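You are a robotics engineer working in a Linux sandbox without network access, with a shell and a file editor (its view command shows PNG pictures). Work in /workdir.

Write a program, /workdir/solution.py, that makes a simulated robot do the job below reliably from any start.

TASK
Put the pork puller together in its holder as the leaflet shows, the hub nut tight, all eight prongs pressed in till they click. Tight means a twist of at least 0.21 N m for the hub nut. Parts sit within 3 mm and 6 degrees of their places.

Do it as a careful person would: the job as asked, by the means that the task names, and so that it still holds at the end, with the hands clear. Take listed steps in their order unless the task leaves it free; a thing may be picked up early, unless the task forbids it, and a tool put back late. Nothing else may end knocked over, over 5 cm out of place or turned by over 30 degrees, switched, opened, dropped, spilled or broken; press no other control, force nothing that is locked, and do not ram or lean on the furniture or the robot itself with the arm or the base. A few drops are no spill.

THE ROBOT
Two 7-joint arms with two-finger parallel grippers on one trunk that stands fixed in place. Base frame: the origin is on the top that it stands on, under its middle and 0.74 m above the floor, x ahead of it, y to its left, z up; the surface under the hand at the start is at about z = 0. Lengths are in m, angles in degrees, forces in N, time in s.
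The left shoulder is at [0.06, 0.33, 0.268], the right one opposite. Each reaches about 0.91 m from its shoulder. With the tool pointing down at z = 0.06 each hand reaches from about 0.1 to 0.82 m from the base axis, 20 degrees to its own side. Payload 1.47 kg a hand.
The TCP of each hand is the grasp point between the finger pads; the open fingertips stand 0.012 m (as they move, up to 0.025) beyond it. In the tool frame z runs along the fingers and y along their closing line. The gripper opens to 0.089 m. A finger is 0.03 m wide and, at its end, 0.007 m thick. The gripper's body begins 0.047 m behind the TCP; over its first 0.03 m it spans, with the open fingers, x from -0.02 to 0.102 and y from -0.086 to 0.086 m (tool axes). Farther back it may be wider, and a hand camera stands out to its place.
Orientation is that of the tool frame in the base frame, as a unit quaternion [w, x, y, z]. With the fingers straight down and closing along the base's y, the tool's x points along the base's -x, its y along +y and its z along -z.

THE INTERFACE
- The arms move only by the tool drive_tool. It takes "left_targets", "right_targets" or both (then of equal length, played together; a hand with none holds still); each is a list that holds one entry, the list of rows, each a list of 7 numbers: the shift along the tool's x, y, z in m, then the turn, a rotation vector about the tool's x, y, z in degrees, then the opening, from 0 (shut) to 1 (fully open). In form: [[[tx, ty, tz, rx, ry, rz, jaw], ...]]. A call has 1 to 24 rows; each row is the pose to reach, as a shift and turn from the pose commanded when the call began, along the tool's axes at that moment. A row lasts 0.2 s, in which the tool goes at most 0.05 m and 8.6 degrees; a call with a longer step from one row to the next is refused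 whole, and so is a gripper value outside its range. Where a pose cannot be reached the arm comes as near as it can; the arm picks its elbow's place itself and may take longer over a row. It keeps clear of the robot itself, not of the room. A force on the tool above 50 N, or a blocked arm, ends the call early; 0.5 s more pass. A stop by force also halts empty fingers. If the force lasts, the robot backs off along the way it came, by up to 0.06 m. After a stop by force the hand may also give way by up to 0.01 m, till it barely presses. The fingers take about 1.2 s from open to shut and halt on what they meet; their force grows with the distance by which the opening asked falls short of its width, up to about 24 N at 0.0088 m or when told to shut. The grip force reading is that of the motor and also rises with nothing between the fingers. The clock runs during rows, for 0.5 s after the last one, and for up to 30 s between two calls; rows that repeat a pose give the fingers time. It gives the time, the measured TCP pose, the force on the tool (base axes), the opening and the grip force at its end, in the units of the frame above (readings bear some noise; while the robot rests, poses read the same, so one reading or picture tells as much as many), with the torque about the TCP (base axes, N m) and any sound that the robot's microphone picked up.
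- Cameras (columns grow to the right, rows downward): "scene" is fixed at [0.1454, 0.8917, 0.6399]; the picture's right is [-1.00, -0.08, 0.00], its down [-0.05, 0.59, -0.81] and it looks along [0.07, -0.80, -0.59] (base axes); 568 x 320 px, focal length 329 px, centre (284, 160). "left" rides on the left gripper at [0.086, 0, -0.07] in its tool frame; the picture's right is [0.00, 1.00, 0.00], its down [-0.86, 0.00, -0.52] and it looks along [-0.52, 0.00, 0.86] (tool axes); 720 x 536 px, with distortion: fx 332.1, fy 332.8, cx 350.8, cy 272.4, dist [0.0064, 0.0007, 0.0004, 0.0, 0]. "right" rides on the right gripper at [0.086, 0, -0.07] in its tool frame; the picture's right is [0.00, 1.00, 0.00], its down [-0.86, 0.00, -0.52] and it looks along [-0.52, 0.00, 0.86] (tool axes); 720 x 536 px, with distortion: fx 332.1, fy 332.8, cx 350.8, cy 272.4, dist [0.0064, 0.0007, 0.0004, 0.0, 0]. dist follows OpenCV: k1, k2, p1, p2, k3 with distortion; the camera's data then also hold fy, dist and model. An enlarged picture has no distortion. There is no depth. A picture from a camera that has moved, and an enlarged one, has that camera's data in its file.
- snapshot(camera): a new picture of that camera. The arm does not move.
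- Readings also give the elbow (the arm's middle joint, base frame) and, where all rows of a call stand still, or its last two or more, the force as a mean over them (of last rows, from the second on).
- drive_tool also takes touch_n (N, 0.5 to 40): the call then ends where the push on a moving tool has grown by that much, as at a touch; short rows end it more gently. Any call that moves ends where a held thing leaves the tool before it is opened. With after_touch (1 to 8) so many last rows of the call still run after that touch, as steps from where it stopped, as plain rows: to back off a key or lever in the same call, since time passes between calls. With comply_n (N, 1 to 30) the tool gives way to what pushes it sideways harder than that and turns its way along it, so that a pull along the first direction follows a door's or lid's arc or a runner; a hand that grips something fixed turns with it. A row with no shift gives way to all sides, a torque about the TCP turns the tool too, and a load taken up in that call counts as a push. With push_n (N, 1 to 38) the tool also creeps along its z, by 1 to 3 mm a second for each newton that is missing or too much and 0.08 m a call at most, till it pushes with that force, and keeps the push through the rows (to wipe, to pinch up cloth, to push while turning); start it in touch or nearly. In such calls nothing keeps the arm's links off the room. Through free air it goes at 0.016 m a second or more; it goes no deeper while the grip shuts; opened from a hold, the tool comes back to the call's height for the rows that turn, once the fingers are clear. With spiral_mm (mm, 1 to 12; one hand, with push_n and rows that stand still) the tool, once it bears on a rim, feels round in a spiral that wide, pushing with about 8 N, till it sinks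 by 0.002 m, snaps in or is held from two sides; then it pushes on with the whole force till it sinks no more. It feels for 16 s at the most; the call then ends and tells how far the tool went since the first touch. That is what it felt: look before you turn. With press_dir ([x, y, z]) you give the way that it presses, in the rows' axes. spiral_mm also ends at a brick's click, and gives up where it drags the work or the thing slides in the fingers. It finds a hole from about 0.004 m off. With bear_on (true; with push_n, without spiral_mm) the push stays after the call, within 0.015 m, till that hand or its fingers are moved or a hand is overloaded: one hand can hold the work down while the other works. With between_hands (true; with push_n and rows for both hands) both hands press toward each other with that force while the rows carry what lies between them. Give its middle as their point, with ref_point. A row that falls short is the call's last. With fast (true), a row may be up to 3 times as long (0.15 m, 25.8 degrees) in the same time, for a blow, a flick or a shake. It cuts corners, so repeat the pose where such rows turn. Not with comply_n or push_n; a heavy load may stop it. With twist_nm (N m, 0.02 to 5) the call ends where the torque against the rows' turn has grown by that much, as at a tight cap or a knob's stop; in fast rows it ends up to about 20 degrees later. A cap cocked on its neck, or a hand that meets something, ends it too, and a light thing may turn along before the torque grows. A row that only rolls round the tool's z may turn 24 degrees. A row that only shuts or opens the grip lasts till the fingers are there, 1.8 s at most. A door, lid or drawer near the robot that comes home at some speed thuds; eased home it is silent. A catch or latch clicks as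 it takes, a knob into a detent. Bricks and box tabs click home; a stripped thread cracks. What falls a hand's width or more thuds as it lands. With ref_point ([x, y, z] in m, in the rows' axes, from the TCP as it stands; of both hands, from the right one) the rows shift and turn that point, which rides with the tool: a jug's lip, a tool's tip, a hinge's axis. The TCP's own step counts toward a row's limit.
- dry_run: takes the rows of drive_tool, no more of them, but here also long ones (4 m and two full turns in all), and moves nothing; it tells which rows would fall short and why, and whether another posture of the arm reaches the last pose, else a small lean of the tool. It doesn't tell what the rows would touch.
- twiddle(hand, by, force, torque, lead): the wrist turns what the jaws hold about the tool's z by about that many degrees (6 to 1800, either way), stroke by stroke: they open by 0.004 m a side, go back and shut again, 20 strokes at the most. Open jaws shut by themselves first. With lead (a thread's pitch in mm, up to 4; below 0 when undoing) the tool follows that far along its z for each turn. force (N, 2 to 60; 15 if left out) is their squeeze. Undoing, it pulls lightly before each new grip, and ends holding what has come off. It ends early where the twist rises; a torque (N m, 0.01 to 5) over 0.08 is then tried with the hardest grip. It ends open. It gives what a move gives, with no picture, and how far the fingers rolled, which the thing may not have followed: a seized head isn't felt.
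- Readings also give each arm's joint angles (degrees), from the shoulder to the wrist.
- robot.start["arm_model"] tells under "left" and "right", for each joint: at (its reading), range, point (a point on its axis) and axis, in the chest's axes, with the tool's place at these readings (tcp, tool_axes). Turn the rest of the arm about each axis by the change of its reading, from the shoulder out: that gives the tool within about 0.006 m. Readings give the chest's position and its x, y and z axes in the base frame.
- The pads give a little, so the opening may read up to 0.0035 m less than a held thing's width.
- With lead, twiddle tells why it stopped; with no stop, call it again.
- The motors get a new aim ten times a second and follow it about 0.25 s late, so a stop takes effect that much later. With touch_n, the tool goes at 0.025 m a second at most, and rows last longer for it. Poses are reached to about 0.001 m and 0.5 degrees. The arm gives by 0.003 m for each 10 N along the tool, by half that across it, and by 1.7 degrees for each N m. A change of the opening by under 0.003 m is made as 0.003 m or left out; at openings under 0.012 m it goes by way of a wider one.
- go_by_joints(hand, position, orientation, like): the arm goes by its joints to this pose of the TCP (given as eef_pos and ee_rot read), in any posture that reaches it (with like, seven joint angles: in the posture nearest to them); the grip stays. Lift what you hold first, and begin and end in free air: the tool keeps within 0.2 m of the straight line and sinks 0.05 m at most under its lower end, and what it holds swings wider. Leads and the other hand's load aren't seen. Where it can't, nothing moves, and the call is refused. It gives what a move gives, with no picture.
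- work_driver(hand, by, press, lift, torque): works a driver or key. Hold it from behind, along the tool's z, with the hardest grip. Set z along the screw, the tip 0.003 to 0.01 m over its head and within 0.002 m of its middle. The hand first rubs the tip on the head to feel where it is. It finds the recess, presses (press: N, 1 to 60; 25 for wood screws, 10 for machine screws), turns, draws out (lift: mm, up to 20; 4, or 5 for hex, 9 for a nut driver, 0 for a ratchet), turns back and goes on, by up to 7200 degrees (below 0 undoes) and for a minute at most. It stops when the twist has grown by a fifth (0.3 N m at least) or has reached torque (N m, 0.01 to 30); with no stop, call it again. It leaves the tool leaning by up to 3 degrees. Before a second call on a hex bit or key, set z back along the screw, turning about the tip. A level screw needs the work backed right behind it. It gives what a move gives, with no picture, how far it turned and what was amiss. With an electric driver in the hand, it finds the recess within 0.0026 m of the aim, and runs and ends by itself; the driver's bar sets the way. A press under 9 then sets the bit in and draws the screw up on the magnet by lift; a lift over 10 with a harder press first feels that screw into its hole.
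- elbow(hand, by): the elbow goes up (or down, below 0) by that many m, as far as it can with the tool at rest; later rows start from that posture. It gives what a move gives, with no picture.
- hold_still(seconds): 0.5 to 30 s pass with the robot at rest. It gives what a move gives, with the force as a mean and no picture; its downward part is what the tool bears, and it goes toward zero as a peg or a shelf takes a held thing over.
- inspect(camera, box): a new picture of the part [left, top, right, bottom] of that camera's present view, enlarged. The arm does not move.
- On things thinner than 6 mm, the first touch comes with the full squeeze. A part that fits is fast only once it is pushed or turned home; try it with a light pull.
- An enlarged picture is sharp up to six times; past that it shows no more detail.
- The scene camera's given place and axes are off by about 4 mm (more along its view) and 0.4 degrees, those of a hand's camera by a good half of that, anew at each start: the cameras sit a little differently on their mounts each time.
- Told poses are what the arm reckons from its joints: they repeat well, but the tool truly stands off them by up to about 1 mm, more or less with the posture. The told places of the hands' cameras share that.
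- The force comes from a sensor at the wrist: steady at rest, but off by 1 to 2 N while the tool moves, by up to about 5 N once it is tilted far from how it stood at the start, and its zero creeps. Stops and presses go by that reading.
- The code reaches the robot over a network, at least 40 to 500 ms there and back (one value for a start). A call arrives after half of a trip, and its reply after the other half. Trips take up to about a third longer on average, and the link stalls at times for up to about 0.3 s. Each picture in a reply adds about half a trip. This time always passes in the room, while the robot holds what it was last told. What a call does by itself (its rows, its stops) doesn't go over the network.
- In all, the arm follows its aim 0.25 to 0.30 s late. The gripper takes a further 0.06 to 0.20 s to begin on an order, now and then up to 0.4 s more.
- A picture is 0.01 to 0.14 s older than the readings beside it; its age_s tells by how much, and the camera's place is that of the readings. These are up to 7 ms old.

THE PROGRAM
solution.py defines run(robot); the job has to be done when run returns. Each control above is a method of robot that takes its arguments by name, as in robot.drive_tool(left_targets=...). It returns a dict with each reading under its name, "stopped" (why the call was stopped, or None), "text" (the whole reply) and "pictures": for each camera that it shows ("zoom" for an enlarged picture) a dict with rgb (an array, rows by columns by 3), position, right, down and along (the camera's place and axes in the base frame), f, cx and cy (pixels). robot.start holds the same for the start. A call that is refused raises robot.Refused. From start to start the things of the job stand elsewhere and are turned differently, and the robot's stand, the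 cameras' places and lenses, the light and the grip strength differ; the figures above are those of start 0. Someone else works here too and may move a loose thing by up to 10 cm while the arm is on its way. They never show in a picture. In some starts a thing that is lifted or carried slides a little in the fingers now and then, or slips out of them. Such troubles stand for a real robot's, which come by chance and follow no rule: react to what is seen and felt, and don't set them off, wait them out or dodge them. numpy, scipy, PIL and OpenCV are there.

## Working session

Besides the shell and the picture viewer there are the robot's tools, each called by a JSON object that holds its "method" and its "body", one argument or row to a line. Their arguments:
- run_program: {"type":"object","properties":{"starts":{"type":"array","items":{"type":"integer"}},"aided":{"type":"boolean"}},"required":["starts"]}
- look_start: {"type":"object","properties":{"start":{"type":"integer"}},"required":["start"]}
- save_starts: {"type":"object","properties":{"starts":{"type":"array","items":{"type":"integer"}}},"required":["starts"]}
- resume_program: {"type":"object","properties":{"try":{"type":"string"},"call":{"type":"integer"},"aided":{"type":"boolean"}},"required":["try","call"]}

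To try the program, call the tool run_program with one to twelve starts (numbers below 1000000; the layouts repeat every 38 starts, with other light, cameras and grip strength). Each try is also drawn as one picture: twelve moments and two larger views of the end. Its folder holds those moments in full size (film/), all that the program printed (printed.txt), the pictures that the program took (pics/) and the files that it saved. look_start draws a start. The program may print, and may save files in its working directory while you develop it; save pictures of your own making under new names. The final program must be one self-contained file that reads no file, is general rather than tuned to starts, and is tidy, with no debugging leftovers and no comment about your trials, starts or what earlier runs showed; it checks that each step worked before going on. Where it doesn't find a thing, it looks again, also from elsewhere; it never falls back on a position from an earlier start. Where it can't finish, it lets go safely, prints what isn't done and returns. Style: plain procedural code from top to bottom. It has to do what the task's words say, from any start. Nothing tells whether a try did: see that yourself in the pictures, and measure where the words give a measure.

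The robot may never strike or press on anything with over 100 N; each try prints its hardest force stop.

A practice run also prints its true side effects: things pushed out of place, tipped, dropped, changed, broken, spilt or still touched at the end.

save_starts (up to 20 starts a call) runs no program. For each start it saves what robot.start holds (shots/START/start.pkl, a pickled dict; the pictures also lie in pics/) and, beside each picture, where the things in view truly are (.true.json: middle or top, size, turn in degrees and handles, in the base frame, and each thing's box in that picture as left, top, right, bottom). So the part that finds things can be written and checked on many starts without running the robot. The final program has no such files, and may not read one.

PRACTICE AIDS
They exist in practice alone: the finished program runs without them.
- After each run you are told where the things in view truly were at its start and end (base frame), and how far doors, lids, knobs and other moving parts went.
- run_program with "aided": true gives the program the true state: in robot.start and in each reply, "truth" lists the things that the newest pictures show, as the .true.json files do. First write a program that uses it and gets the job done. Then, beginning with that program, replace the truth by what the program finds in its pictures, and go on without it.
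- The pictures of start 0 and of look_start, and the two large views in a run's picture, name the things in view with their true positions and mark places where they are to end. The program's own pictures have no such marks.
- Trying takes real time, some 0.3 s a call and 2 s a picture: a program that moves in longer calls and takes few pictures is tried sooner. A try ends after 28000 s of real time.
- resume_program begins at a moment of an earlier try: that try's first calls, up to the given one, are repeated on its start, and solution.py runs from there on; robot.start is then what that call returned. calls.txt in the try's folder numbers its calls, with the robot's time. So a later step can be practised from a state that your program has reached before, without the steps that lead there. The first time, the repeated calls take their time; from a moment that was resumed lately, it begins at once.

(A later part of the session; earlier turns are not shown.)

```bash
cd /workdir; cat src/e_move.py
```

```text
# ---------------------------------------------------------------- the robot

job = SimpleNamespace()
FULL_OPENING = 0.0888
SHOULDER = 0.268
PACE = 0.04
OUTWARD = {'left': 1, 'right': -1}
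RESTING_JOINTS = [-45, -11, 0, 105, 0, 85, 0]


class Setback(Exception):
    """A step went wrong in a way that a fresh attempt may mend."""


def measured(hand):
    w, x, y, z = job.reading[hand + '_ee_rot']
    return job.reading[hand + '_eef_pos'] + job.offset[hand], Rotation.from_quat([x, y, z, w]).as_matrix()


def opening_of(hand):
    return job.reading[hand + '_opening']


def raised(pose, height):
    return pose[0] + UP * height, pose[1]


def note_reply(reply):
    job.reading = reply
    job.heard += [line for line in reply['text'].split('\n') if line.startswith('heard')]
    log_reply(reply)  #D


def note_loss(name, pose, place):
    """Notes where a lost part last stood, and where to look for it: round the place first, then all over."""
    table = [np.array([x, y, 0]) for x in (0.14, 0.36, 0.58) for y in np.arange(-0.55, 0.56, 0.22)]
    job.lost[name] = pose, sorted([place * [1, 1, 0], *table], key=lambda spot: length(spot - place))


def check_hold(hand):
    name = job.held
    if name and hand == job.hand and opening_of(hand) < max(job.width - 8 * MM, job.width / 2):
        job.held, place = None, chain(measured(hand), job.grip)[0]
        back = (job.origin[0] - place) * [1, 1, 0]
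        note_loss(name, job.origin, place + unit(back) * min(length(back), 0.04))
        raise Setback(f'the {name} slipped out of the fingers')


def mishap(trouble):
    """A setback that counts against the pose in which the hand last set to work."""
    job.mishaps.append(job.goal)
    return Setback(trouble)


def rows_for(hand, poses):
    steps = [chain(inverse(job.aim[hand]), pose) for pose in poses]
    return {hand + '_targets': [[[*np.round([*shift, *turn_of(axes)], 6).tolist(), job.jaw[hand]] for shift, axes in steps]]}


def in_rows(last, path):
    """The path with poses put in, so that no step is longer than a row may be."""
    stops = []
    for pose in path:
        shift, spin = pose[0] - last[0], turn_of(pose[1] @ last[1].T)
        count = int(max(length(shift) / PACE, length(spin) / 8)) + 1
        stops += [(last[0] + shift * k / count, turn(spin * k / count) @ last[1]) for k in range(1, count + 1)]
        last = pose
    return stops


def drive(hand, path, **options):
    """Moves the tool along straight lines through the poses. Tells whether it came to the end."""
    while path:
        path = in_rows(job.aim[hand], path)
        stops, path = path[:24], path[24:]
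        note_reply(job.robot.drive_tool(**rows_for(hand, stops), **options))
        aim, real = stops[-1], measured(hand)
        error, twist = real[0] - aim[0], turn_of(real[1] @ aim[1].T)
        arrived = not job.reading['stopped'] and length(error) < 6 * MM and length(twist) < 3
        log_drive(hand, aim, error, twist, len(stops), options)  #D
        share = 0.5 if arrived else 1
        job.aim[hand] = aim[0] + share * error, turn(share * twist) @ aim[1]
        check_hold(hand)
        if not arrived:
            return False
    return True


def trim(hand, pose, point):
    """Drives to the pose, and again till the tool's point that matters is well in place."""
    for _ in range(4):
        drive(hand, [pose], touch_n=8)
        if job.reading['stopped'] or length((to_base(measured(hand), to_local(pose, point)) - point)[:2]) < 0.45 * MM:
            break


def set_fingers(hand, opening):
    job.jaw[hand] = min(opening / FULL_OPENING, 1)
    if abs(opening_of(hand) - opening) > 2 * MM:
        note_reply(job.robot.drive_tool(**rows_for(hand, [job.aim[hand]])))


def told_camera(picture):
    left, _, right = np.linalg.svd(np.array([picture['right'], picture['down'], picture['along']]).T)
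    return np.array(picture['position']), left @ right


def make_view(hand, picture):
    position, axes = told_camera(picture)
    return prepare(SimpleNamespace(
        rgb=picture['rgb'], pose=chain((position + job.offset[hand], axes), job.mount_error[hand]),
        focal=np.array([picture['f'], picture.get('fy', picture['f'])]), bulge=picture.get('dist', [0])[0],
        centre=np.array([picture['cx'], picture['cy']]) - 0.5,
        screens=[(finger_shape(opening_of(hand)), measured(hand))]))


def wide_view(hand):
    return make_view(hand, job.robot.snapshot(camera=hand)['pictures'][hand])


def with_colours(view):
    view.masks = colour_masks(view)
    return view


def close_view(hand, points, margin):
    """An enlarged picture of the points with a margin (m) around them."""
    mount, focal, centre, size = job.camera[hand]
    local = to_local(chain(measured(hand), mount), np.reshape(points, (-1, 3)))
    pixels, reach = local[:, :2] / local[:, 2:] * focal + centre, margin / local[:, 2:] * focal
    low, high = np.clip((pixels - reach).min(0), 0, size), np.clip((pixels + reach).max(0), 0, size)
    finest = max(1 / 6, 0.2 * MM * focal / local[:, 2].min())
    half = size / 2 * min(max(*((high - low) / size), finest), 0.95)
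    middle = np.clip((low + high) / 2, half, size - half)
    box = [int(value) for value in (*(middle - half), *(middle + half))]
    return make_view(hand, job.robot.inspect(camera=hand, box=box)['pictures']['zoom'])


# ---------------------------------------------------------------- keeping clear

ROOMY = 0.025


def hand_skin(opening, width=None):
    fingers = finger_shape(opening, width)
    return np.vstack([skin(fingers[:2], 3 * MM), skin(fingers[2:] + HAND_BODY, 9 * MM)])


def lowest_finger(pose, opening):
    return to_base(pose, skin(finger_shape(opening), 0.05))[:, 2].min()


def obstacles(hand, without=()):
    """All that the hand has to keep off: shape, pose and the least gap to leave."""
    other = 'left' if hand == 'right' else 'right'
    origin = standing(0, 0)
    found = [([block((-2000, 2000), (-2000, 2000), (-100, 0))], origin, 2 * MM),
             ([block((720, 2000), (-2000, 2000), (0, 2000))], origin, 10 * MM),
             (ARM_BASE, standing(*BASES[hand]), 6 * MM), (MAST, origin, 6 * MM),
             (ARM_BASE + IDLE_ARM, standing(*BASES[other]), 6 * MM)]
    for name, pose in job.poses.items():
        if name == 'leaflet':
            found.append(([block((-210, 210), (0, 120), (0, 322))], pose, 4 * MM))
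        elif name not in without:
            found.append((SHAPES[name], pose, 2 * MM))
    return found


def eaves(without):
    """The space under the guard and the disc, from which there is no way straight up."""
    return [([turned([(radius_of(name) / MM, -200), (radius_of(name) / MM, 5)])], pose, 2 * MM)
            for name, pose in job.poses.items() if name in ('guard', 'disc') and name != without and pose[0][2] > 0.07]


def stacked(poses):
    """Many poses as one pair of arrays."""
    return np.array([pose[0] for pose in poses]), np.array([pose[1] for pose in poses])


def dot(first, second):
    return (first * second).sum(-1)


def arm_posture(hand, poses):
    """With the elbow upright: what the joints have to spare at each pose, as a gap, and points along wrist and forearm."""
    (places, axes), shoulder = poses, BASES[hand] + UP * SHOULDER
    along = axes[:, :, 2]
    forearm = places - 0.247 * along - shoulder
    for _ in range(6):
        hinge = unit(np.cross(forearm, along))
        offset = np.cross(hinge, along)
        wrist = places - 0.247 * along + 0.076 * offset
        span, out = length(wrist - shoulder), unit(wrist - shoulder)
        level = unit(np.cross(UP, out))
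        slope = np.arccos(np.clip((span ** 2 + 0.351 ** 2 - 0.298 ** 2) / (2 * span * 0.351), -1, 1))[:, None] + 0.2225
        forearm = np.cos(slope) * out + np.sin(slope) * np.cross(level, out)
    twist, bend, roll = np.degrees(np.arccos(np.clip(
        [dot(level, hinge), dot(forearm, along), dot(offset, axes[:, :, 0])], -1, 1)))
    spare = [span - 0.15, 0.635 - span, (120 - twist) * MM / 2, (bend - 8) * MM, (150 - bend) * MM, (155 - roll) * MM / 4]
    balls = [places - along * k for k in (0.19, 0.25)] + [wrist - forearm * k for k in (0, 0.06, 0.12, 0.18)]
    return np.min(spare, axis=0), np.stack(balls, 1)


def gaps_left(poses, points, things):
    """For the points at each pose and for each obstacle, the gap that is left beyond its least gap, up to ROOMY.

    The points are taken in clusters, and only those clusters are looked into that may hold the nearest.
    """
    points = points[np.lexsort(np.floor(points / 0.03).T)]
    clusters = np.pad(points, ((0, -len(points) % 40), (0, 0)), 'edge').reshape(-1, 40, 3)
    middles = clusters.mean(1)
    sizes, gaps = length(clusters - middles[:, None]).max(1), np.full((len(things), len(poses[0])), ROOMY)
    for row, (shape, place, least) in zip(gaps, things):
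        places, axes = to_local(place, poses[0])[:, None], poses[1].transpose(0, 2, 1) @ place[1]
        near = np.flatnonzero(distance(shape, places[:, 0]) < length(points).max() + ROOMY + least)
        rough = distance(shape, middles @ axes[near] + places[near]) - least
        k, cluster = np.nonzero(rough - sizes < np.minimum((rough + sizes).min(1, keepdims=True), ROOMY))
        np.minimum.at(row, near[k], distance(shape, clusters[cluster] @ axes[near[k]] + places[near[k]]).min(1) - least)
    return gaps.T


def spare_room(hand, poses, points, things):
    """For each pose and obstacle, the gap that hand and arm leave beyond its least gap; last, the same for the joints."""
    joints, balls = arm_posture(hand, poses)
    room = gaps_left(poses, points, things)
    for column, (shape, place, least) in zip(room.T, things):
        if shape is not ARM_BASE:
            column[:] = np.minimum(column, distance(shape, to_local(place, balls)).min(1) - 0.055 - least)
    return np.c_[room, np.minimum(joints, ROOMY)]


def arm_terms(hand, pose):
    """The pose as bearing and radius about the arm's base, height, the tool's swing (two values) and its roll."""
    away = pose[0] - BASES[hand]
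    axes = turn(-UP * heading(away)) @ pose[1] * [1, -1, -1]
    pivot = np.cross(UP, axes[:, 2])
    swing = pivot / max(length(pivot), 1e-9) * tilt_of((None, axes))
    return np.array([heading(away), length(away[:2]), away[2], *swing[:2], heading((turn(-swing) @ axes)[:, 0])])


def arm_pose(hand, terms):
    bearing, radius, height, swing_x, swing_y, roll = terms
    axes = turn(UP * bearing) @ turn([swing_x, swing_y, 0]) @ turn(UP * roll) * [1, -1, -1]
    return BASES[hand] + (*around(radius, bearing), height), axes


def route(hand, goal, height):
    """Poses that rise to the height, swing round the arm's base and come down to the goal."""
    ends = [arm_terms(hand, job.aim[hand]), arm_terms(hand, goal)]
    wound = job.reading[hand + '_joint angles'][6] * OUTWARD[hand]
    ends[0][5] = wound + wrap(ends[0][5] - wound)
    tops = [np.array([bearing, max(radius, min(0.1 + 0.7 * height, 0.22)) if height > z else radius, max(height, z), *rest])
            for bearing, radius, z, *rest in ends]
    corners, poses = [ends[0], *tops, ends[1]], []
    for first, second in zip(corners, corners[1:]):
        change = abs(second - first)
        way = length([np.radians(change[0]) * max(first[1], second[1]), *change[1:3]])
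        count = int(np.ceil(max(way / PACE, (change[0] + length(change[3:])) / 8) * 1.05))
        poses += [arm_pose(hand, first + (second - first) * k / count) for k in range(1, count + 1)]
    return poses or [goal]


def clear_route(hand, goal):
    """The lowest route on which the hand and what it holds pass all that is in the way."""
    things, points = obstacles(hand), hand_skin(opening_of(hand))
    if job.held:
        points = np.vstack([points, to_base(job.grip, skin(SHAPES[job.held], 9 * MM))])
    ends = stacked([job.aim[hand], goal])
    at_ends, best, best_slack = spare_room(hand, ends, points, things), None, -np.inf
    for height in np.arange(min(*ends[0][:, 2], 0.4), 0.45, 0.02):
        path = route(hand, goal, height)
        away = length(stacked(path)[0][:, None] - ends[0])
        need = np.minimum((at_ends - 2 * MM + 0.1 * away[..., None]).min(1), [0.02] * len(things) + [0])
        slack = (spare_room(hand, stacked(path), points, things) - need).min()
        if slack > best_slack:
            best, best_slack = path, slack
        if slack >= 0:
            break
    log(f'travel {hand} to {goal[0].round(3)} top {max(p[0][2] for p in best):.3f} slack {best_slack / MM:.1f}')  #D
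    return best


def in_reach(hand, goal):
    """Asks the robot whether the hand can come down to the goal, and a little beyond."""
    path = route(hand, raised(goal, 0.05), max(goal[0][2] + 0.06, 0.25))
    path = path[::-(len(path) // 23 + 1)][::-1] + [raised(goal, -3 * MM)]
    return 'fall short' not in job.robot.dry_run(**rows_for(hand, path))['text']


def travel(hand, goal):
    """Takes the hand to the goal. An elbow that has sagged is set upright, an arm that is stuck high up is unwound."""
    job.goal = hand, goal
    for attempt in range(3):
        arrived = drive(hand, clear_route(hand, goal))
        if not arrived and job.reading['stopped']:
            break
        if not arrived and attempt == 1 and job.aim[hand][0][2] > 0.24:
            reset_arm(hand)
        elif not arrived or abs(job.reading[hand + '_joint angles'][2]) > 30:
            note_reply(job.robot.elbow(hand=hand, by=0.2))
        if arrived:
            return
    raise mishap(f'the {hand} hand did not get where it was sent')


def lookout(hand, bearing):
    """A high pose with the camera looking straight down."""
    return arm_pose(hand, [bearing * OUTWARD[hand], 0.29, 0.37, 0, -31, 0])


def resting(hand, bearing=45):
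    """A high, upright pose with the elbow above the shoulder."""
    return arm_pose(hand, [bearing * OUTWARD[hand], 0.42, 0.37, 0, 0, 0])


def reset_arm(hand):
    """From high up, brings the arm to its resting pose in its plain posture."""
    position, axes = resting(hand)
    x, y, z, w = Rotation.from_matrix(axes).as_quat()
    note_reply(job.robot.go_by_joints(hand=hand, position=position.tolist(), orientation=[w, x, y, z], like=RESTING_JOINTS))
    job.aim[hand] = measured(hand)


def park(hand):
    if length(job.aim[hand][0] - resting(hand)[0]) > 0.02:
        travel(hand, resting(hand))
        if np.abs(np.subtract(job.reading[hand + '_joint angles'], RESTING_JOINTS)).max() > 15:
            reset_arm(hand)


def use(hand):
    """Parks the other arm, so that this one has the table to itself."""
    park('left' if hand == 'right' else 'right')
    job.hand = hand
```

```bash
cd /workdir; sed -n 1,450p src/f_task.py
```

```text
# ---------------------------------------------------------------- looking around

FURNITURE = ['leaflet', 'holder', 'rack']
LOOSE_PARTS = ['guard', 'disc', 'sleeve', 'nut']
FAR_MERIT = 0.28
NEAR_MERIT = 0.36
TRACE = 0.16


def bodies(without=()):
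    return [(SHAPES[name], pose) for name, pose in job.poses.items() if name not in without]


def loaded_rack():
    return SHAPES['rack'] + [solid for name in job.racked for solid in set_at(SHAPES[name], RACK_PLACES[name])]


def set_rack(pose):
    job.poses['rack'] = pose
    job.poses.update({name: chain(pose, standing(*np.array(RACK_PLACES[name]) * MM)) for name in job.racked})


def survey(bearings):
    views = []
    for hand in BASES:
        use(hand)
        set_fingers(hand, FULL_OPENING)
        for bearing in bearings:
            travel(hand, lookout(hand, bearing))
            views.append(with_colours(wide_view(hand)))
    return views


def recognise(names, views):
    """Notes where the views show those of the things that are missing. Of two in one place, the likelier counts."""
    found = [(name, merit, pose) for name in names if name not in job.poses
             for pose, merit in candidates(name, loaded_rack() if name == 'rack' else SHAPES[name], views, bodies())]
    for name, merit, pose in sorted(found, key=merit_of, reverse=True):
        if merit > FAR_MERIT and name not in job.poses and all(length(pose[0] - at[0]) > 0.025 for at in job.poses.values()):
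            log(f'find {name} {show(pose)} q{merit:.2f}')  #D
            job.poses[name] = pose
            if name == 'rack':
                set_rack(pose)


def find_things(names):
    """Looks the table over, again from other places if need be. Only the furniture has to be found here."""
    views = []
    for bearings in ((50, 8, -35), (70, 30, -14, -60)):
        if any(name not in job.poses for name in names):
            views += survey(bearings)
            recognise([name for name in names if name in FURNITURE], views)
            recognise([name for name in names if name in LOOSE_PARTS], views)
    missing = [name for name in FURNITURE if name not in job.poses]
    if missing:
        raise Setback('not found: ' + ', '.join(missing))


def in_sight(hand, tool, spots):
    """How well the hand's camera would see each of the spots with the tool at the pose."""
    mount, focal, centre, size = job.camera[hand]
    camera = chain(tool, mount)
    local = to_local(camera, spots)
    pixels = local[:, :2] / local[:, 2:] * focal + centre
    seen = ((pixels > 40) & (pixels < size - 40)).all(1)
    seen[seen] = unhidden(spots[seen], camera[0], [(finger_shape(FULL_OPENING), tool), *TRUNK, *bodies()])
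    return seen / np.maximum(length(local), 0.45)


def roomy_poses(hand, terms):
    """Those of the poses, given in the arm's terms, at which the open hand has room to spare."""
    poses = [arm_pose(hand, values) for values in terms]
    room = spare_room(hand, stacked(poses), hand_skin(FULL_OPENING), obstacles(hand))
    return [pose for pose, gaps in zip(poses, room) if gaps.min() > 8 * MM]


def look_round(spots, margin):
    """Three enlarged views from high up, from different sides, chosen so that each spot shows in most of them."""
    options = [(hand, pose) for hand in BASES for pose in roomy_poses(hand, [
        [bearing * OUTWARD[hand], radius, 0.37, 0, lean, 0]
        for bearing in range(-60, 76, 15) for radius, lean in ((0.22, -31), (0.33, -31), (0.42, 0))])]
    sights = np.array([in_sight(hand, pose, spots) for hand, pose in options])
    eyes = np.array([chain(pose, job.camera[hand][0])[0] for hand, pose in options])
    wanted, views = np.ones(len(spots)), []
    for _ in range(3):
        best = np.argmax(sights @ wanted * [1 + 0.2 * (hand == job.hand) for hand, _ in options])
        wanted[sights[best] > 0] *= 0.5
        sights *= np.minimum(length(eyes - eyes[best]) / 0.2, 1)[:, None]
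        hand, pose = options[best]
        use(hand)
        set_fingers(hand, FULL_OPENING)
        travel(hand, pose)
        views.append(with_colours(close_view(hand, spots, margin)))
    return views


def look_closer(name, guess):
    """Measures a stray part in views of its own, tried both ways round; tells whether it is there."""
    points = to_base(guess, skin(SHAPES[name], height_of(name) / 4))
    views = look_round(points[::len(points) // 60 + 1], 0.02)
    log_search(name, views, guess[0])  #D
    guesses = [guess] if name in COLOURS else [guess, flipped(name, guess)]
    pose, merit = max((fit_stray(name, guess, views, bodies()) for guess in guesses), key=merit_of)
    if merit > NEAR_MERIT:
        job.poses[name] = pose
        log_truth('found', job.hand, name)  #D
    return merit > NEAR_MERIT


def find_stray(name):
    """Searches for a part that has fallen or been moved. It may also be where it last stood, or in its seat."""
    if name not in job.lost:
        note_loss(name, seat_of(name), job.poses['holder'][0])
    last, places = job.lost[name]
    while places:
        place = places.pop(0)
        cells = open_cells(place, 0.16, job.poses['leaflet'])
        if not len(cells):
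            continue
        views = look_round(MAP[tuple(cells[::len(cells) // 100 + 1].T)], 0.02)
        log_search(name, views, place)  #D
        guesses = [last, seat_of(name), raised(seat_of(name), 0.016), *likely_poses(name, views, job.poses, cells)]
        pose, merit = max((fit_stray(name, guess, views, bodies()) for guess in guesses), key=merit_of)
        if merit > FAR_MERIT and look_closer(name, pose):
            return
    raise Setback(f'the {name} is nowhere to be seen')


def calibrate(hand):
    """Finds how the camera truly sits on the hand, from views of the holder with the wrist turned."""
    use(hand)
    holder = job.poses['holder']
    bearing, radius = arm_terms(hand, holder)[:2]
    views, marks, pixels = [], [], []
    for share, height in ((0, 0.22), (0.1, 0.11), (0.5, 0.11), (0.9, 0.11), (1, 0.22)):
        poses = roomy_poses(hand, [[bearing, min(radius, 0.57), z, 0, 0, roll]
                                   for z in (height, height + 0.05) for roll in range(-120, 121, 10)])
        poses = [pose for pose in poses if pose[0][2] == poses[0][0][2]]
        poses = [poses[k] for k in np.argsort(abs(np.linspace(0, 1, len(poses)) - share))]
        pose = next((pose for pose in poses if in_reach(hand, pose)), None)
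        if pose is None:
            continue
        travel(hand, pose)
        view = close_view(hand, holder[0], 0.085)
        seen, merit = fit([view], SHAPES['holder'], holder, [10, 10, 4, 0.5, 0.5, 3], [12, 12, 0, 0, 0, 2],
                          others=bodies(['holder']))
        if merit > 0.4:
            views.append(view)
            marks.append(to_local(seen, visible_edges(view, SHAPES['holder'], seen)[0]))
            pixels.append(project(view, to_base(seen, marks[-1])))
    if len(views) < 3:
        raise Setback(f'the {hand} camera did not get a good look at the holder')

    def solved(values):
        return (values[:3], turn(values[3:6])), shifted(holder, [*values[6:8], 0, 0, 0, values[8]], (holder[0], np.eye(3)))

    def misfit(values):
        error, place = solved(values * spread)
        moved = [SimpleNamespace(**{**vars(view), 'pose': chain(view.pose, error)}) for view in views]
        misses = [project(view, to_base(place, mark)) - seen for view, mark, seen in zip(moved, marks, pixels)]
        return np.r_[np.vstack(misses).ravel() * 0.1, values]

    spread = np.array([2.5 * MM] * 3 + [0.3] * 3 + [10 * MM, 10 * MM, 3])
    result = least_squares(misfit, np.zeros(9))
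    job.mount_error[hand], place = solved(result.x * spread)
    log(f'calibrate {hand} {(result.x * spread)[:3] / MM} {(result.x * spread)[3:6]} {show(place)} rms {10 * np.std(result.fun[:-9]):.2f}')  #D
    if job.calibrated:
        job.offset[hand] = holder[0] - place[0]
        job.aim[hand] = job.aim[hand][0] + job.offset[hand], job.aim[hand][1]
    else:
        job.poses['holder'] = place
    job.calibrated.append(hand)


# ---------------------------------------------------------------- choosing a grip

def grip_rule(lows, lying, body, width, approach, release, entry, spins=range(0, 360, 15)):
    """In mm: heights for the fingers' lowest corner over the foot of the standing and of the lying part, the stretch that
    can be gripped and its width, the openings to come and to let go with, and how deep it goes in; then the sides to grip it from."""
    sizes = dict(lows=lows, lying=lying, body=body, width=width, approach=approach, release=release, entry=entry)
    return SimpleNamespace(spins=spins, **{key: np.multiply(value, MM) for key, value in sizes.items()})


GRIPS = {'shaft': grip_rule([96, 114], [64, 84], [90, 136], 12, 36, 36, 35.5),
         'guard': grip_rule([10], [10], [], 32, 56, 52, 98),
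         'sleeve': grip_rule([14, 22], [4], [0, 36], 24, 44, 42, 76),
         'disc': grip_rule([11], [11], [], 28, 37, 37, 40, range(45, 360, 90)),
         'nut': grip_rule([4, 8], [-2], [0, 18], 28, 48, 42, 9.5),
         **{name: grip_rule([20, 32], [13, 26], [0, 52], 12, 32, 22, 10) for name in PRONGS[:4]},
         **{name: grip_rule([30, 52], [24, 13, 44], [0, 74], 12, 32, 22, 10) for name in PRONGS[4:]}}
SEATS = {'shaft': 16 * MM, 'guard': 74 * MM, 'sleeve': 96 * MM, 'disc': 132 * MM, 'nut': 162.5 * MM}
STEPS = [*SEATS, *PRONGS]
NUT_DOWN = 156 * MM


def seat_of(name):
    """The pose that the part takes when it is put in its place."""
    if name in PRONGS:
        kind, _, number = name.split()
        return chain(job.poses['disc'], standing(*np.array([*SOCKETS[kind][int(number) - 1], 6]) * MM))
    base = job.poses['holder'][0] if name == 'shaft' else to_base(job.poses['shaft'], UP * height_of('shaft'))
    return standing(*base[:2], SEATS[name], yaw_of(job.poses['holder']))


def set_disc(pose):
    job.poses['disc'] = pose
    job.poses.update({name: seat_of(name) for name in PRONGS if name in job.placed})


def spun(pose, spin):
    return chain(pose, standing(0, 0, 0, spin))


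def tool_on(name, lean, low, depth=None):
    """The tool's pose in the part's frame. With a depth, the fingers reach only so far past a lying part's axis."""
    axes, cos, sin = turn([0, lean, 0]) * [1, -1, -1], np.cos(np.radians(lean)), abs(np.sin(np.radians(lean)))
    past = 10 * MM * sin if depth is None else depth - 16 * MM * cos
    return np.array([-np.sign(lean) * past, 0, low + 16 * MM * sin]) - axes[:, 2] * fingertip(GRIPS[name].width), axes


def cross_grips(name):
    """Grips across a lying part, from either end, that only serve to move it. The pads' deepest corner goes along it."""
    (start, end), middle, grips = GRIPS[name].body, height_of(name) / 2, []
    for corner, lean, depth in product(np.arange(start + 2 * MM, end + 0.025, 7 * MM),
                                       (88, -88, 74, -74, 60, -60, 45, -45), np.array([2.5, 4.5, 9]) * MM):
        slope = abs(np.radians(lean))
        held = np.clip([corner - min(depth * np.tan(slope), 0.032), corner + depth / np.tan(slope)], start, end)
        if np.ptp(held) > 4 * MM:
            tool, cost = tool_on(name, lean, corner - 0.032 * np.sin(slope), depth), 0.025 / depth + 0.06 / np.ptp(held)
            grips += [(cost + 150 * abs(held.mean() - middle), tool),
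                      (cost + 150 * abs(start + end - held.mean() - middle), chain(((start + end) * UP, turn([180, 0, 0])), tool))]
    return grips


def end_grips(name):
    """Grips from end to end of a lying part, for one that has rolled against something."""
    height = height_of(name)
    return [(8 + 40 / depth + abs(offset) / 2, (np.array([fingertip(height) - depth * MM, offset * MM, height / 2]),
                                                turn([0, -90, 0]) @ turn(UP * side)))
            for side, offset, depth in product((-90, 90), (0, 6, -6, 12, -12), (2.5, 4.5, 9))]


def grip_styles(name, to_seat):
    """Ways to hold the part as it now rests: a cost and the tool's pose on it, by the width that it has there."""
    rule, tilt, grips = GRIPS[name], tilt_of(job.poses[name]), []
    if tilt < 70:
        grips += [(8 * k + max(lean / 3, -lean / 2), tool_on(name, lean, low))
                  for k, low in enumerate(rule.lows if name in job.lost else rule.lows[:1])
                  for lean in (0, 10, 20, 30, 40, -12, -24, -35, -45, -58)]
    if tilt > 30:
        grips += [(4 * k + 3 * (11 - depth) + 4 * (abs(lean) < 70), tool_on(name, lean, low, depth * MM))
                  for k, low in enumerate(rule.lying) for lean in (-84, -72, 45, 60) for depth in (11, 8.5, 6, 3.5)]
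    if tilt <= 30 or to_seat or not len(rule.body):
        return {rule.width: grips}
    return {rule.width: grips + cross_grips(name), **({height_of(name): end_grips(name)} if height_of(name) < 0.08 else {})}


def way_out(axes, lying):
    """Two shifts by which the tool leaves a grip: up between its fingers, then on up or, if the part lies, back."""
    across = axes[..., 1]
    up = unit(UP - across * across[..., 2:])
    return (0.012 * up, 0.012 * up - 0.06 * axes[..., 2]) if lying else (0.04 * up, 0.07 * up)


def awkwardness(hand, poses, points, things, lying=False, leeway=0):
    """How tight things are for the tool at each of the poses and on its way out; endless where it doesn't fit."""
    places, axes = poses
    room, (first, last) = np.full((len(places), len(things) + 1), ROOMY), way_out(axes, lying)
    room[:, -1] = np.where(axes[:, 2, 2] < -0.05, np.minimum(arm_posture(hand, poses)[0], ROOMY), -1)
    for shift, cloud in ((0, points[::29]), (0, points), (first, points), ((first + last) / 2, points), (last, points)):
        fits = (room.min(1) > -leeway) & (room[:, -1] > 0)
        room[fits] = np.minimum(room[fits], spare_room(hand, ((places + shift)[fits], axes[fits]), cloud, things))
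    costs = 10 * ((1 - room / ROOMY) ** 2).sum(1) - 8 / MM * np.minimum(room.min(1), 0)
    for place, failed in (pose for owner, pose in job.mishaps if owner == hand):
        likeness = np.maximum((axes * failed).sum((1, 2)) - 2.4, 0) / 0.6
        costs += (length(places - place) < 0.15) * (3 + 12 * likeness)
    return np.where((room.min(1) > -leeway) & (room[:, -1] > 0), costs, np.inf)


def pick_costs(name, hand, tools, points, leeway):
    """How awkward it is to take the part with the tool at each of the poses, and to bring it out into the open."""
    part, lying = job.poses[name], tilt_of(job.poses[name]) > 30
    costs = awkwardness(hand, tools, points, obstacles(hand, [name]), lying, leeway)
    fits = np.flatnonzero(costs < np.inf)
    shifts = way_out(tools[1][fits], lying)[1]
    for poses, cloud in (((tools[0][fits] + shifts, tools[1][fits]), points),
                         ((part[0] + shifts, part[1] + 0 * tools[1][fits]), skin(SHAPES[name], 6 * MM))):
        costs[fits[(gaps_left(poses, cloud, eaves(name)) < 0).any(1)]] = np.inf
    return costs


def put_costs(name, hand, tools, points, on_shaft, leeway=0):
    return awkwardness(hand, tools, points, obstacles(hand, [*STEPS[:STEPS.index(name)] * on_shaft, name]), leeway=leeway)


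def grip_plans(name, seat):
    """Plans to take the part, those with most room first. If it is only to be moved aside, they may be tight."""
    rule, here, plans = GRIPS[name], job.poses[name], []
    spins = np.array(rule.spins) + (round(heading(here[1][2])) if tilt_of(here) > 30 and name != 'disc' else 0)
    barred = np.where((spins - spins[:, None]) % 90 * (name in KEYED), np.inf, 0)
    for hand, (width, grips) in product(BASES, grip_styles(name, bool(seat)).items()):
        picks, puts = ([chain(part, tool) for (_, tool), part in product(grips, [spun(pose, spin) for spin in spins])]
                       for pose in (here, seat or here))
        reach = length(here[0] - BASES[hand]) ** 2 + length((seat or here)[0] - BASES[hand]) ** 2
        costs = np.array([[cost + 5 * reach] * len(spins) for cost, _ in grips])[:, :, None] + barred
        if seat:
            points = hand_skin(rule.release, width)
            costs += put_costs(name, hand, stacked(puts), points, name in SEATS).reshape(len(grips), 1, -1)
        put_spins, costs = costs.argmin(2).ravel(), costs.min(2).ravel()
        for extra, play in [(0, rule.approach - rule.width), (5, 7 * MM)][:1 + (name in job.lost)]:
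            opening = min(width + play, FULL_OPENING)
            totals = costs + extra + pick_costs(name, hand, stacked(picks), hand_skin(opening, width), 0 if seat else 1.3 * MM)
            plans += [SimpleNamespace(cost=totals[k], hand=hand, width=width, opening=opening, tool=picks[k],
                                      on_part=chain(inverse(here), picks[k]), at_seat=puts[k - k % len(spins) + put_spins[k]])
                      for k in np.flatnonzero(totals < np.inf)]
    return sorted(plans, key=lambda plan: plan.cost)


def choose_grip(name, seat=None):
    """The best plan that the robot itself finds in reach, or None."""
    plans = grip_plans(name, seat)
    for count, plan in enumerate(plans[:40]):
        use(plan.hand)
        if in_reach(plan.hand, plan.tool) and (not seat or in_reach(plan.hand, plan.at_seat)):
            log_plan(name, seat, plan, count, len(plans))  #D
            return plan
    log(f'no plan of {len(plans)}')  #D
    return None


def choose_place(hand, places, opening, extras=0):
    """Of the places for the held part, the number of the one at which the hand has most room; or None."""
    tools = [chain(place, inverse(job.grip)) for place in places]
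    on_shaft = length((places[0][0] - job.poses['holder'][0])[:2]) < 0.02
    costs = put_costs(job.held, hand, stacked(tools), hand_skin(opening, job.width), on_shaft, 1.5 * MM) + extras
    return next((k for k in np.argsort(costs) if costs[k] < np.inf and in_reach(hand, tools[k])), None)


# ---------------------------------------------------------------- taking a part

def lose(name):
    """Forgets where a thing was, and gives up the attempt."""
    pose = job.poses.pop(name)
    for carried in job.racked if name == 'rack' else ():
        del job.poses[carried]
    job.racked = [other for other in job.racked if other != name]
    job.placed = [other for other in job.placed if other != name]
    note_loss(name, pose, pose[0])
    raise mishap(f'the {name} is not where it was')


def spot_part(hand, name, search):
    """Measures the part where it is thought to rest, with the rack if it stands in that."""
    pose = job.poses[name]
    ends = ends_of(name, pose)
    if name in job.racked:
        view = close_view(hand, ends, 0.03 + search * MM)
        ranges = [search, search, 0, 0, 0, search / 4]
        rack, merit = fit([view], loaded_rack(), job.poses['rack'], ranges, ranges, (pose[0], np.eye(3)),
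                          bodies(['rack', *job.racked]))
        if merit < FAR_MERIT:
            lose('rack')
        set_rack(rack)
        if fit([view], SHAPES[name], job.poses[name], [0.3, 0.3, 0.3, 0.3, 0.3, 0], others=bodies([name]))[1] < TRACE:
            lose(name)
        return
    view = close_view(hand, ends, radius_of(name) + (search + 4) * MM)
    askew = tilt_of(pose) > 0.1
    spin = search / 2 * (name == 'disc' or tilt_of(pose) > 30)
    spread, ranges = [search, search, 0.5, askew, askew, spin], [search, search, 0, 0, 0, spin]
    seen, merit = fit([view], SHAPES[name], pose, spread, ranges, (ends.mean(0), np.eye(3)), bodies([name]))
    if name in PRONGS and tilt_of(pose) > 30:
        other, other_merit = fit([view], SHAPES[name], flipped(name, seen), [3, 3, 0.5, 1, 1, 2], [4, 4, 0, 0, 0, 2],
                                 (ends.mean(0), np.eye(3)), bodies([name]))
        if other_merit > max(merit + 0.08, NEAR_MERIT):
            job.poses[name] = other
            raise Setback(f'the {name} lies the other way round')
    if merit < (NEAR_MERIT if name in COLOURS else FAR_MERIT):
        lose(name)
    job.poses[name] = seen


def shut_on(name, plan):
    """With the open fingers round the part, measures it once more and grips it."""
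    hand = plan.hand
    spot_part(hand, name, 3)
    tool = chain(job.poses[name], plan.on_part)
    if length(tool[0] - measured(hand)[0]) > 0.8 * MM:
        trim(hand, tool, to_base(tool, 0.02 * UP))
    set_fingers(hand, 0)
    job.width, job.opening = opening_of(hand), plan.opening
    if not (5 * MM if name in PRONGS else plan.width - 3.5 * MM) < job.width < plan.width + 3.5 * MM:
        raise mishap(f'the fingers did not close on the {name}')
    job.held, job.origin = name, job.poses.pop(name)
    job.grip = chain(inverse(measured(hand)), job.origin)
    job.grip[0][1] -= ends_of(name, job.grip)[:, 1].mean()
    job.racked = [other for other in job.racked if other != name]
    log_truth('gripped', hand, name)  #D


def take(name, plan):
    """Grips the part and brings it out into the open. Where that fails, the hand comes out by the same way."""
    hand, shifts = plan.hand, way_out(plan.tool[1], tilt_of(job.poses[name]) > 30)
    set_fingers(hand, plan.opening)
    travel(hand, (plan.tool[0] + shifts[1], plan.tool[1]))
    spot_part(hand, name, 12)
    tool = chain(job.poses[name], plan.on_part)
    if pick_costs(name, hand, stacked([tool]), hand_skin(plan.opening, plan.width), 1.6 * MM)[0] == np.inf:
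        raise Setback(f'the {name} needs another grip')
    near, far = ((tool[0] + shift, tool[1]) for shift in shifts)
    trim(hand, far, to_base(far, 0.02 * UP))
    try:
        if not drive(hand, [near, tool], touch_n=4):
            raise mishap(f'the fingers did not get down to the {name}')
        shut_on(name, plan)
        drive(hand, [near], touch_n=15)
        if opening_of(hand) < job.width - 1.5 * MM:
            set_back(hand)
            note_loss(name, job.poses.pop(name), job.origin[0])
            raise mishap(f'the {name} slid through the fingers')
        drive(hand, [far], touch_n=15)
    except Setback:
        set_fingers(hand, plan.opening)
        for pose in (near, far):
            drive(hand, [pose], touch_n=6)
        raise


def set_back(hand):
    """Lowers the held part, which is over the place that it came from, till it rests, and lets go."""
    name = job.held
    drive(hand, [chain(job.origin, inverse(job.grip))], touch_n=3)
    job.held, job.poses[name] = None, job.origin
    set_fingers(hand, job.opening)


def put_back(hand):
    travel(hand, raised(chain(job.origin, inverse(job.grip)), 0.05))
    set_back(hand)
    drive(hand, [raised(job.aim[hand], 0.05)])


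def free_spot(name, hand):
    """A place on the table in easy reach and near where the held part was, with room all round."""
    spots = np.array([(x, y, 0.02) for x in np.arange(0.18, 0.46, 0.02) for y in np.arange(-0.6, 0.61, 0.02)])
    spots = spots[length(spots - BASES[hand]) < 0.55]
    gaps = [distance(shape, to_local(pose, spots)) for shape, pose in bodies()]
    gaps += [length(spots - place) - 0.12 for place in (*BASES.values(), job.poses['holder'][0])]
    size = max(radius_of(name), height_of(name) / 2)
```

```bash
cd /workdir; sed -n 450,900p src/f_task.py
```

```text
    size = max(radius_of(name), height_of(name) / 2)
    merit = np.minimum(np.min(gaps, axis=0) - size, 0.1) - 0.1 * length(spots - job.origin[0])
    return spots[merit.argmax()]


def lay_aside(hand):
    """Sets the held part down on a free place; if it is to lie, then pointing away from the arm where that can be."""
    name = job.held
    spot, flat = free_spot(name, hand), laid_flat(name, job.origin)
    flat, lying = (flat[0] - ends_of(name, flat).mean(0) * [1, 1, 0], flat[1]), tilt_of(flat) > 45
    flat = spun(flat, lying * (heading(flat[1][2]) - heading(-job.grip[1][2])))
    lift = max(2.5 * MM - lowest_finger(chain(flat, inverse(job.grip)), job.width), 0)
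    places = [chain(standing(*spot[:2], lift, yaw), flat) for yaw in range(0, 360, 15)]
    askew = np.array([wrap(heading(place[1][:, 2]) - heading(spot - BASES[hand])) for place in places])
    best = choose_place(hand, places, job.opening, lying * (askew / 30) ** 2) if lying or name in COLOURS else None
    if best is not None:
        job.origin = places[best]
    log(f'aside {name} to {show(job.origin)} axis {job.origin[1][:, 2]} no {best} lift {lift / MM:.1f}')  #D
    put_back(hand)
    job.poses[name] = raised(job.origin, -lift * (best is not None))


def move_aside(name):
    if not job.held:
        plan = choose_grip(name)
        if plan is None:
            raise Setback(f'no way to reach the {name}')
        take(name, plan)
    spot_held(job.hand, held_view(job.hand))
    lay_aside(job.hand)


def hemmed_in(name):
    """Tells whether it would be hard to get at the part once those before it are on the holder."""
    real = dict(job.poses)
    try:
        for earlier in STEPS[:STEPS.index(name)]:
            job.poses[earlier] = seat_of(earlier)
        plan = choose_grip(name, seat_of(name))
        return plan is None or plan.cost > 17
    finally:
        job.poses = real


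def make_room(name):
    """Moves the part aside if the growing stack would hem it in."""
    if not job.held and name not in job.poses:
        find_stray(name)
    if job.held or hemmed_in(name):
        move_aside(name)


# ---------------------------------------------------------------- putting a part in

def pad_frame(tool, part):
    """A frame in the middle of where the pads bear on the part, with z along the part and y across the fingers."""
    axis = to_local(tool, np.linspace(*ends_of(job.held, part), 80))
    outside = distance([block((-16, 16), (-9, 9), (-5, 25))], axis)
    across, along = tool[1][:, 1], part[1][:, 2]
    return to_base(tool, axis[outside <= outside.min()].mean(0)), np.c_[np.cross(across, along), across, along]


def spot_held(hand, view):
    """Measures how the held part now sits in the fingers. It may have slid down or swung, unless held by its ends."""
    name, tool = job.held, measured(hand)
    if abs(job.grip[1][1, 2]) > 0.7:
        return
    part, twist = chain(tool, job.grip), 3 * (name == 'disc')
    pads, lay = pad_frame(tool, part), tilt_of(job.origin) > 30
    pose, merit = fit([view], SHAPES[name], part, [1.2, 0.8, 1.2, 0.5, 1, twist], [2, 1.5, 2, 0, 2, twist], pads, bodies())
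    tries = [(raised(part, -slide * MM), [0.4, 0.8, 3, 0.5, 2, twist], [0, 1.5, 8, 0, 8, twist]) for slide in (6, 20, 34)]
    if lay or merit < FAR_MERIT:
        tries += [(shifted(part, np.array([0, 0, 0, 0, swing, 0]), pads), [1.5, 0.8, 3, 0.5, 3, twist], [0, 1.5, 5, 0, 3, twist])
                  for swing in range(-48, 49, 6)]
    others = [fit([view], SHAPES[name], start, spread, search, (pads[0], pad_frame(tool, start)[1]), bodies())
              for start, spread, search in tries]
    if max(map(merit_of, others)) > max(merit + 0.08, 0.4):
        pose, merit = max(others, key=merit_of)
    log_slide(part, pose, pads, merit)  #D
    if merit > FAR_MERIT:
        job.grip = chain(inverse(tool), pose)


def spot_square(hand, view):
    """Measures how the square end of the held shaft is turned."""
    part = chain(measured(hand), job.grip)
    seen, merit = fit_roll([view], 'shaft', part, bodies())
    if merit > fit([view], SHAPES['shaft'], part, [0.5, 0.5, 0, 0, 0, 0], None, part, bodies())[1] + 0.02:
        roll = yaw_of(chain(inverse(part), seen))
        job.grip, job.origin = spun(job.grip, roll), spun(job.origin, roll)
        log(f'   roll {roll:.1f}')  #D


def held_view(hand, points=()):
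    name, part = job.held, chain(measured(hand), job.grip)
    return close_view(hand, [*ends_of(name, part), *points], max(radius_of(name) + 2 * MM, 0.025))


def spot_seat(hand, view, name):
    """Measures the holder, the shaft's tip or the disc anew, whichever is to take the part."""
    base = 'holder' if name == 'shaft' else 'disc' if name in PRONGS else 'shaft'
    others = bodies([base]) + [(SHAPES[name], chain(measured(hand), job.grip))]
    frame = (seat_of(name)[0] + UP * GRIPS[name].entry, np.eye(3))
    spread = [1.5, 1.5, 0.7, 0, 0, 0.2] if base == 'holder' else [1.5, 1.5, 0.7, 0.3, 0.3, 1.5 * (base == 'disc')]
    pose, merit = fit([view], SHAPES[base], job.poses[base], spread, [3, 3, 0, 0, 0, 0], frame, others)
    if base != 'disc':
        if merit > NEAR_MERIT:
            job.poses[base] = pose
        return
    if merit < NEAR_MERIT:
        pose, merit = max((fit([view], SHAPES[base], spun(job.poses[base], yaw), [2, 2, 0.7, 0, 0, 5], [3, 3, 0, 0, 0, 6],
                               others=others) for yaw in range(-40, 41, 10)), key=merit_of)
    if merit < NEAR_MERIT:
        raise Setback(f'the socket for the {name} cannot be made out')
    set_disc(pose)


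def push(hand, force, shifts=np.zeros((5, 3)), **options):
    """Pushes straight down with the force while the tool goes through the shifts."""
    axes = job.aim[hand][1]
    rows = [[*np.round(shift @ axes, 6).tolist(), 0, 0, 0, job.jaw[hand]] for shift in shifts]
    note_reply(job.robot.drive_tool(**{hand + '_targets': [rows]}, push_n=force, press_dir=(-UP @ axes).tolist(), **options))
    log(f'   push {force} {show(measured(hand))} F{job.reading[hand + "_ft_force"]} {job.heard}')  #D
    job.aim[hand] = measured(hand)
    check_hold(hand)


def feel_for_hole(hand):
    """Feels round under a light push; tells whether the held part is then in a hole."""
    push(hand, 6, spiral_mm=3)
    return clicked() or 'two sides' in (job.reading['stopped'] or '')


def clicked():
    return any('snap' in sound or 'click' in sound for sound in job.heard)


def press_home(hand, forces):
    """Presses on a prong, harder and harder and rocking it a little, till it clicks; then eases off.

    Under load the arm bends away from its base, so it is led toward the base by as much.
    """
    inward = (BASES[hand] - job.aim[hand][0]) * [1, 1, 0]
    lead = 0.17 * MM * np.outer([0.25, 0.5, 0.75, 1, 1], inward / length(inward))
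    loops = [(*around(1.2 * MM * (1 + k // 8), 45 * k), 0) for k in range(16)] + [(0, 0, 0)] * 2
    last = 0
    for force in forces:
        if not clicked():
            push(hand, force, lead * (force - last))
            last = force
        if not clicked():
            push(hand, force, np.array(loops))
    push(hand, 1, -lead * last)


def set_upright(name, hand):
    """Leads a clicked prong back to its place over the holder, since the shaft tilts and turns in its play."""
    holder, disc = job.poses['holder'], job.poses['disc']
    askew = wrap(yaw_of(disc) - yaw_of(holder), 90)
    set_disc(standing(*holder[0][:2], disc[0][2], yaw_of(disc) - askew * (abs(askew) < 5)))
    shift = (seat_of(name)[0] - chain(measured(hand), job.grip)[0]) * [1, 1, 0]
    log(f'   upright {shift / MM}')  #D
    if length(shift) < 5 * MM:
        drive(hand, [(job.aim[hand][0] + shift, job.aim[hand][1])])


def put(name, hand):
    """Carries the held part to its place, sets it in, and lets go.

    The guard slides the last bit by itself, as the hand would meet the shaft's tip.
    """
    rule, short = GRIPS[name], 24 * MM if name == 'guard' else 0
    unsure = name == 'shaft' and name in job.lost

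    def tool_at(height):
        return chain(chain(seat_of(name), standing(0, 0, height, spin)), inverse(job.grip))

    def is_in():
        depth = rule.entry - to_local(seat_of(name), chain(measured(hand), job.grip)[0])[2]
        log(f'   depth {depth / MM:.1f} of {rule.entry / MM:.1f}')  #D
        return depth > max(rule.entry - short - 6 * MM, 5 * MM)

    view = held_view(hand, [chain(measured(hand), job.grip)[0] - 0.03 * UP])
    spot_held(hand, view)
    if unsure:
        spot_square(hand, view)
    spins = range(0, 360, 90 if name in KEYED else 15)
    best = choose_place(hand, [spun(seat_of(name), spin) for spin in spins], rule.release)
    if best is None:
        lay_aside(hand)
        raise Setback(f'the {name} cannot be put in as it is held')
    spin = spins[best]
    travel(hand, tool_at(rule.entry + 0.03))
    for twist in (0, 6, -12):
        mouth = seat_of(name)[0] + UP * rule.entry
        view = held_view(hand, [mouth])
        spot_held(hand, view)
        if name not in ('guard', 'disc'):
            spot_seat(hand, view, name)
        spin += twist * unsure
        log_truth('above', hand, name)  #D
        trim(hand, tool_at(rule.entry + 4 * MM), mouth)
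        drive(hand, [tool_at(short or -2 * MM)], touch_n=4)
        if not is_in():
            feel_for_hole(hand)
        if is_in() and name in PRONGS:
            press_home(hand, [15])
        if is_in() and (name not in PRONGS or clicked() or feel_for_hole(hand)):
            break
        drive(hand, [tool_at(rule.entry + 0.03)])
    else:
        if tilt_of(job.origin) > 30:
            lay_aside(hand)
        raise mishap(f'the {name} does not go in')
    if job.reading[hand + '_ft_force'][2] > 4:
        push(hand, 1)
    if name in PRONGS and clicked():
        set_upright(name, hand)
    job.held, job.poses[name] = None, seat_of(name)
    set_fingers(hand, rule.release)
    top = job.poses[name][0][2] + max(height_of(name), rule.entry)
    drive(hand, [raised(job.aim[hand], top + 0.012 - lowest_finger(job.aim[hand], rule.release))])


def measure_seated(name, hand, heights=(0,)):
    """Measures a placed part, trying it so many mm higher; returns its pose, or None if it isn't there."""
    pose = job.poses[name]
    ends = to_base(pose, [0 * UP, (height_of(name) + max(heights) * MM) * UP])
    view = close_view(hand, ends, max(radius_of(name) + 2 * MM, 0.03))
    spin = 3 * (name == 'disc')
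    seen, merit = max((fit([view], SHAPES[name], raised(pose, height * MM), [0.5, 0.5, 3, 0.5, 0.5, spin],
                           [0, 0, 8, 0, 0, spin], others=bodies([name])) for height in heights), key=merit_of)
    log_truth('placed', hand, name)  #D
    return seen if merit > NEAR_MERIT else None


def check_seat(name, hand):
    """Makes sure that the part is down on its seat; if it hangs above that, it is to be taken again."""
    seen = measure_seated(name, hand, (0, 14, 28))
    if seen is None:
        lose(name)
    if seen[0][2] > SEATS[name] + 3 * MM:
        job.poses[name] = seen
        raise Setback(f'the {name} has not gone down to its seat')
    if name == 'disc':
        job.poses[name] = standing(*job.poses[name][0], yaw_of(seen))


def fell_into_place(name):
    """Tells whether a part that was lost has come to rest in its seat, and notes it there if so."""
    pose, seat = job.poses[name], seat_of(name)
    off, askew = pose[0] - seat[0], name == 'disc' and abs(wrap(yaw_of(pose) - yaw_of(seat), 90)) > 3
    if length(off[:2]) > 4 * MM or off[2] > 5 * MM or tilt_of(pose) > 10 or askew:
        return False
    job.poses[name] = standing(*seat[0], yaw_of(pose)) if name == 'disc' else seat
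    return True


# ---------------------------------------------------------------- making it fast

def onto_nut(hand):
    """Brings the open fingers round the nut, upright and with the wrist in the middle of its range."""
    def tool_at(height):
        return arm_pose(hand, [*arm_terms(hand, raised(chain(job.poses['nut'], tool_on('nut', 0, GRIPS['nut'].lows[0])), height))[:5], 0])

    set_fingers(hand, GRIPS['nut'].release)
    travel(hand, tool_at(0.025))
    seen = measure_seated('nut', hand)
    if seen is None:
        lose('nut')
    job.poses['nut'] = standing(*seen[0])
    trim(hand, tool_at(0.025), seen[0] + 0.025 * UP)
    if not drive(hand, [tool_at(0)], touch_n=4):
        raise Setback('the fingers did not get down to the nut')


def off_nut(hand):
    job.aim[hand] = measured(hand)
    set_fingers(hand, GRIPS['nut'].release)
    drive(hand, [raised(job.aim[hand], 0.03)])


def stands_twist(hand):
    """Turns the nut on with the hardest grip, and tells whether it stands a good deal more than is asked."""
    set_fingers(hand, 0)
    rows = [[0, 0, 0, 0, 0, 1.5 * k, 0] for k in range(1, 25)]
    note_reply(job.robot.drive_tool(**{hand + '_targets': [rows]}, twist_nm=0.26))
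    return 'torque grew' in (job.reading['stopped'] or '')


def tighten(hand):
    """Runs the nut down and tightens it. Where it binds before it is down, it is backed off and started again."""
    stopped = False
    for _ in range(9):
        onto_nut(hand)
        down = job.poses['nut'][0][2] < NUT_DOWN + 2 * MM
        if stopped and down and stands_twist(hand):
            off_nut(hand)
            return
        if stopped and not down:
            note_reply(job.robot.twiddle(hand=hand, by=-200, force=24, lead=-1.25))
            stopped = False
        else:
            note_reply(job.robot.twiddle(hand=hand, by=1800, force=15, torque=0.3, lead=1.25))
            stopped = bool(job.reading['stopped'])
        log('   twiddle ' + job.reading['text'].split('fingers rolled')[-1].replace('\n', ' ') + show(measured(hand)))  #D
        off_nut(hand)
    raise Setback('the nut does not get tight')


def press_tip(name, hand):
    """Presses a prong that stands in its socket home with the shut fingertips."""
    top = to_base(job.poses[name], UP * height_of(name))
    goal = top + 0.025 * UP, arm_pose(hand, arm_terms(hand, measured(hand)) * [1, 1, 1, 0, 0, 1])[1]
    travel(hand, raised(goal, 0.015))
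    set_fingers(hand, 0)
    trim(hand, raised(goal, 0.008), top + 0.008 * UP)
    if drive(hand, [raised(goal, -0.004)], touch_n=3):
        lose(name)
    press_home(hand, [18, 26, 34])
    drive(hand, [raised(job.aim[hand], 0.02)])
    if not clicked():
        raise Setback(f'the {name} did not click')


# ---------------------------------------------------------------- the job

def pick_up(name):
    """Takes the part so that it can be put in; if it rests badly for that, moves it aside first."""
    for _ in range(2):
        plan = choose_grip(name, seat_of(name))
        if plan is None and name in ('sleeve', 'nut') and tilt_of(job.poses[name]) > 70:
            job.poses[name] = flipped(name, job.poses[name])
            plan = choose_grip(name, seat_of(name))
        if plan:
            take(name, plan)
            return
        move_aside(name)
    raise Setback(f'no way to put in the {name}')


def fit_part(name):
    """Does what is left to do for the part."""
    if name not in job.placed and not job.held:
        if name not in job.poses and name in job.racked:
            find_things(['rack'])
        if name not in job.poses:
            find_stray(name)
        if not fell_into_place(name):
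            job.heard = []
            pick_up(name)
    if job.held:
        put(name, job.hand)
        if name not in PRONGS:
            check_seat(name, job.hand)
    job.placed.append(name)
    job.mishaps = []
    if name == 'nut':
        tighten(job.hand)
    if name in PRONGS and not clicked():
        press_tip(name, job.hand)


def get_ready():
    for hand in BASES:
        drive(hand, [raised(job.aim[hand], 0.38 - job.aim[hand][0][2])])
    for hand in BASES:
        reset_arm(hand)
    find_things(FURNITURE + LOOSE_PARTS)
    for hand in ('right', 'left'):
        if hand not in job.calibrated:
            calibrate(hand)


def back_off():
    """Lets go of anything but the part that is being carried, and lifts the hand."""
    hand = job.hand
    if not job.held and job.jaw[hand] == 0:
        set_fingers(hand, opening_of(hand) + 0.012)
    job.aim[hand] = measured(hand)
    drive(hand, [raised(job.aim[hand], np.clip(0.37 - job.aim[hand][0][2], 0, 0.06))], touch_n=10)


def persist(tries, action, *arguments):
    """Does the action, afresh after each setback; tells whether it came through."""
    for attempt in range(tries):
        try:
            if attempt:
                back_off()
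            action(*arguments)
            return True
        except (Setback, job.robot.Refused) as trouble:
            print(f'Setback: {trouble}')
            log(f'SETBACK {trouble}')  #D
    return False


def leave():
    """Puts back what may still be held, and takes both hands clear."""
    if job.held:
        put_back(job.hand)
    back_off()
    for hand in sorted(BASES, key=lambda hand: hand != job.hand):
        park(hand)


def begin(robot):
    job.robot, job.reading, job.heard, job.mishaps = robot, robot.start, [], []
    job.poses, job.racked, job.calibrated, job.placed = {}, list(RACK_PLACES), [], []
    job.held, job.hand, job.goal, job.lost = None, 'left', None, {}
    job.offset = {hand: np.zeros(3) for hand in BASES}
    job.mount_error = {hand: standing(0, 0) for hand in BASES}
    job.jaw = {hand: 1 for hand in BASES}
    job.aim = {hand: measured(hand) for hand in BASES}
    job.camera = {}
    for hand in BASES:
        picture = robot.start['pictures'][hand]
        job.camera[hand] = (chain(inverse(measured(hand)), told_camera(picture)), picture['f'],
                            (picture['cx'], picture['cy']), np.array(picture['rgb'].shape[1::-1]))


def run(robot):
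    begin(robot)
    undone = list(STEPS)
    undone = [name for name in undone if name not in job.placed]  #D
    if persist(3, get_ready):
        for name in ('sleeve', 'disc', 'nut'):
            persist(4, make_room, name)
        while undone and persist(10, fit_part, undone[0]):
            undone.pop(0)
    if not persist(3, leave):
        print('Not done: taking the hands clear')
    print('Not done: ' + ', '.join(undone) if undone else 'The pork puller is together: nut tight, eight prongs clicked in.')
```

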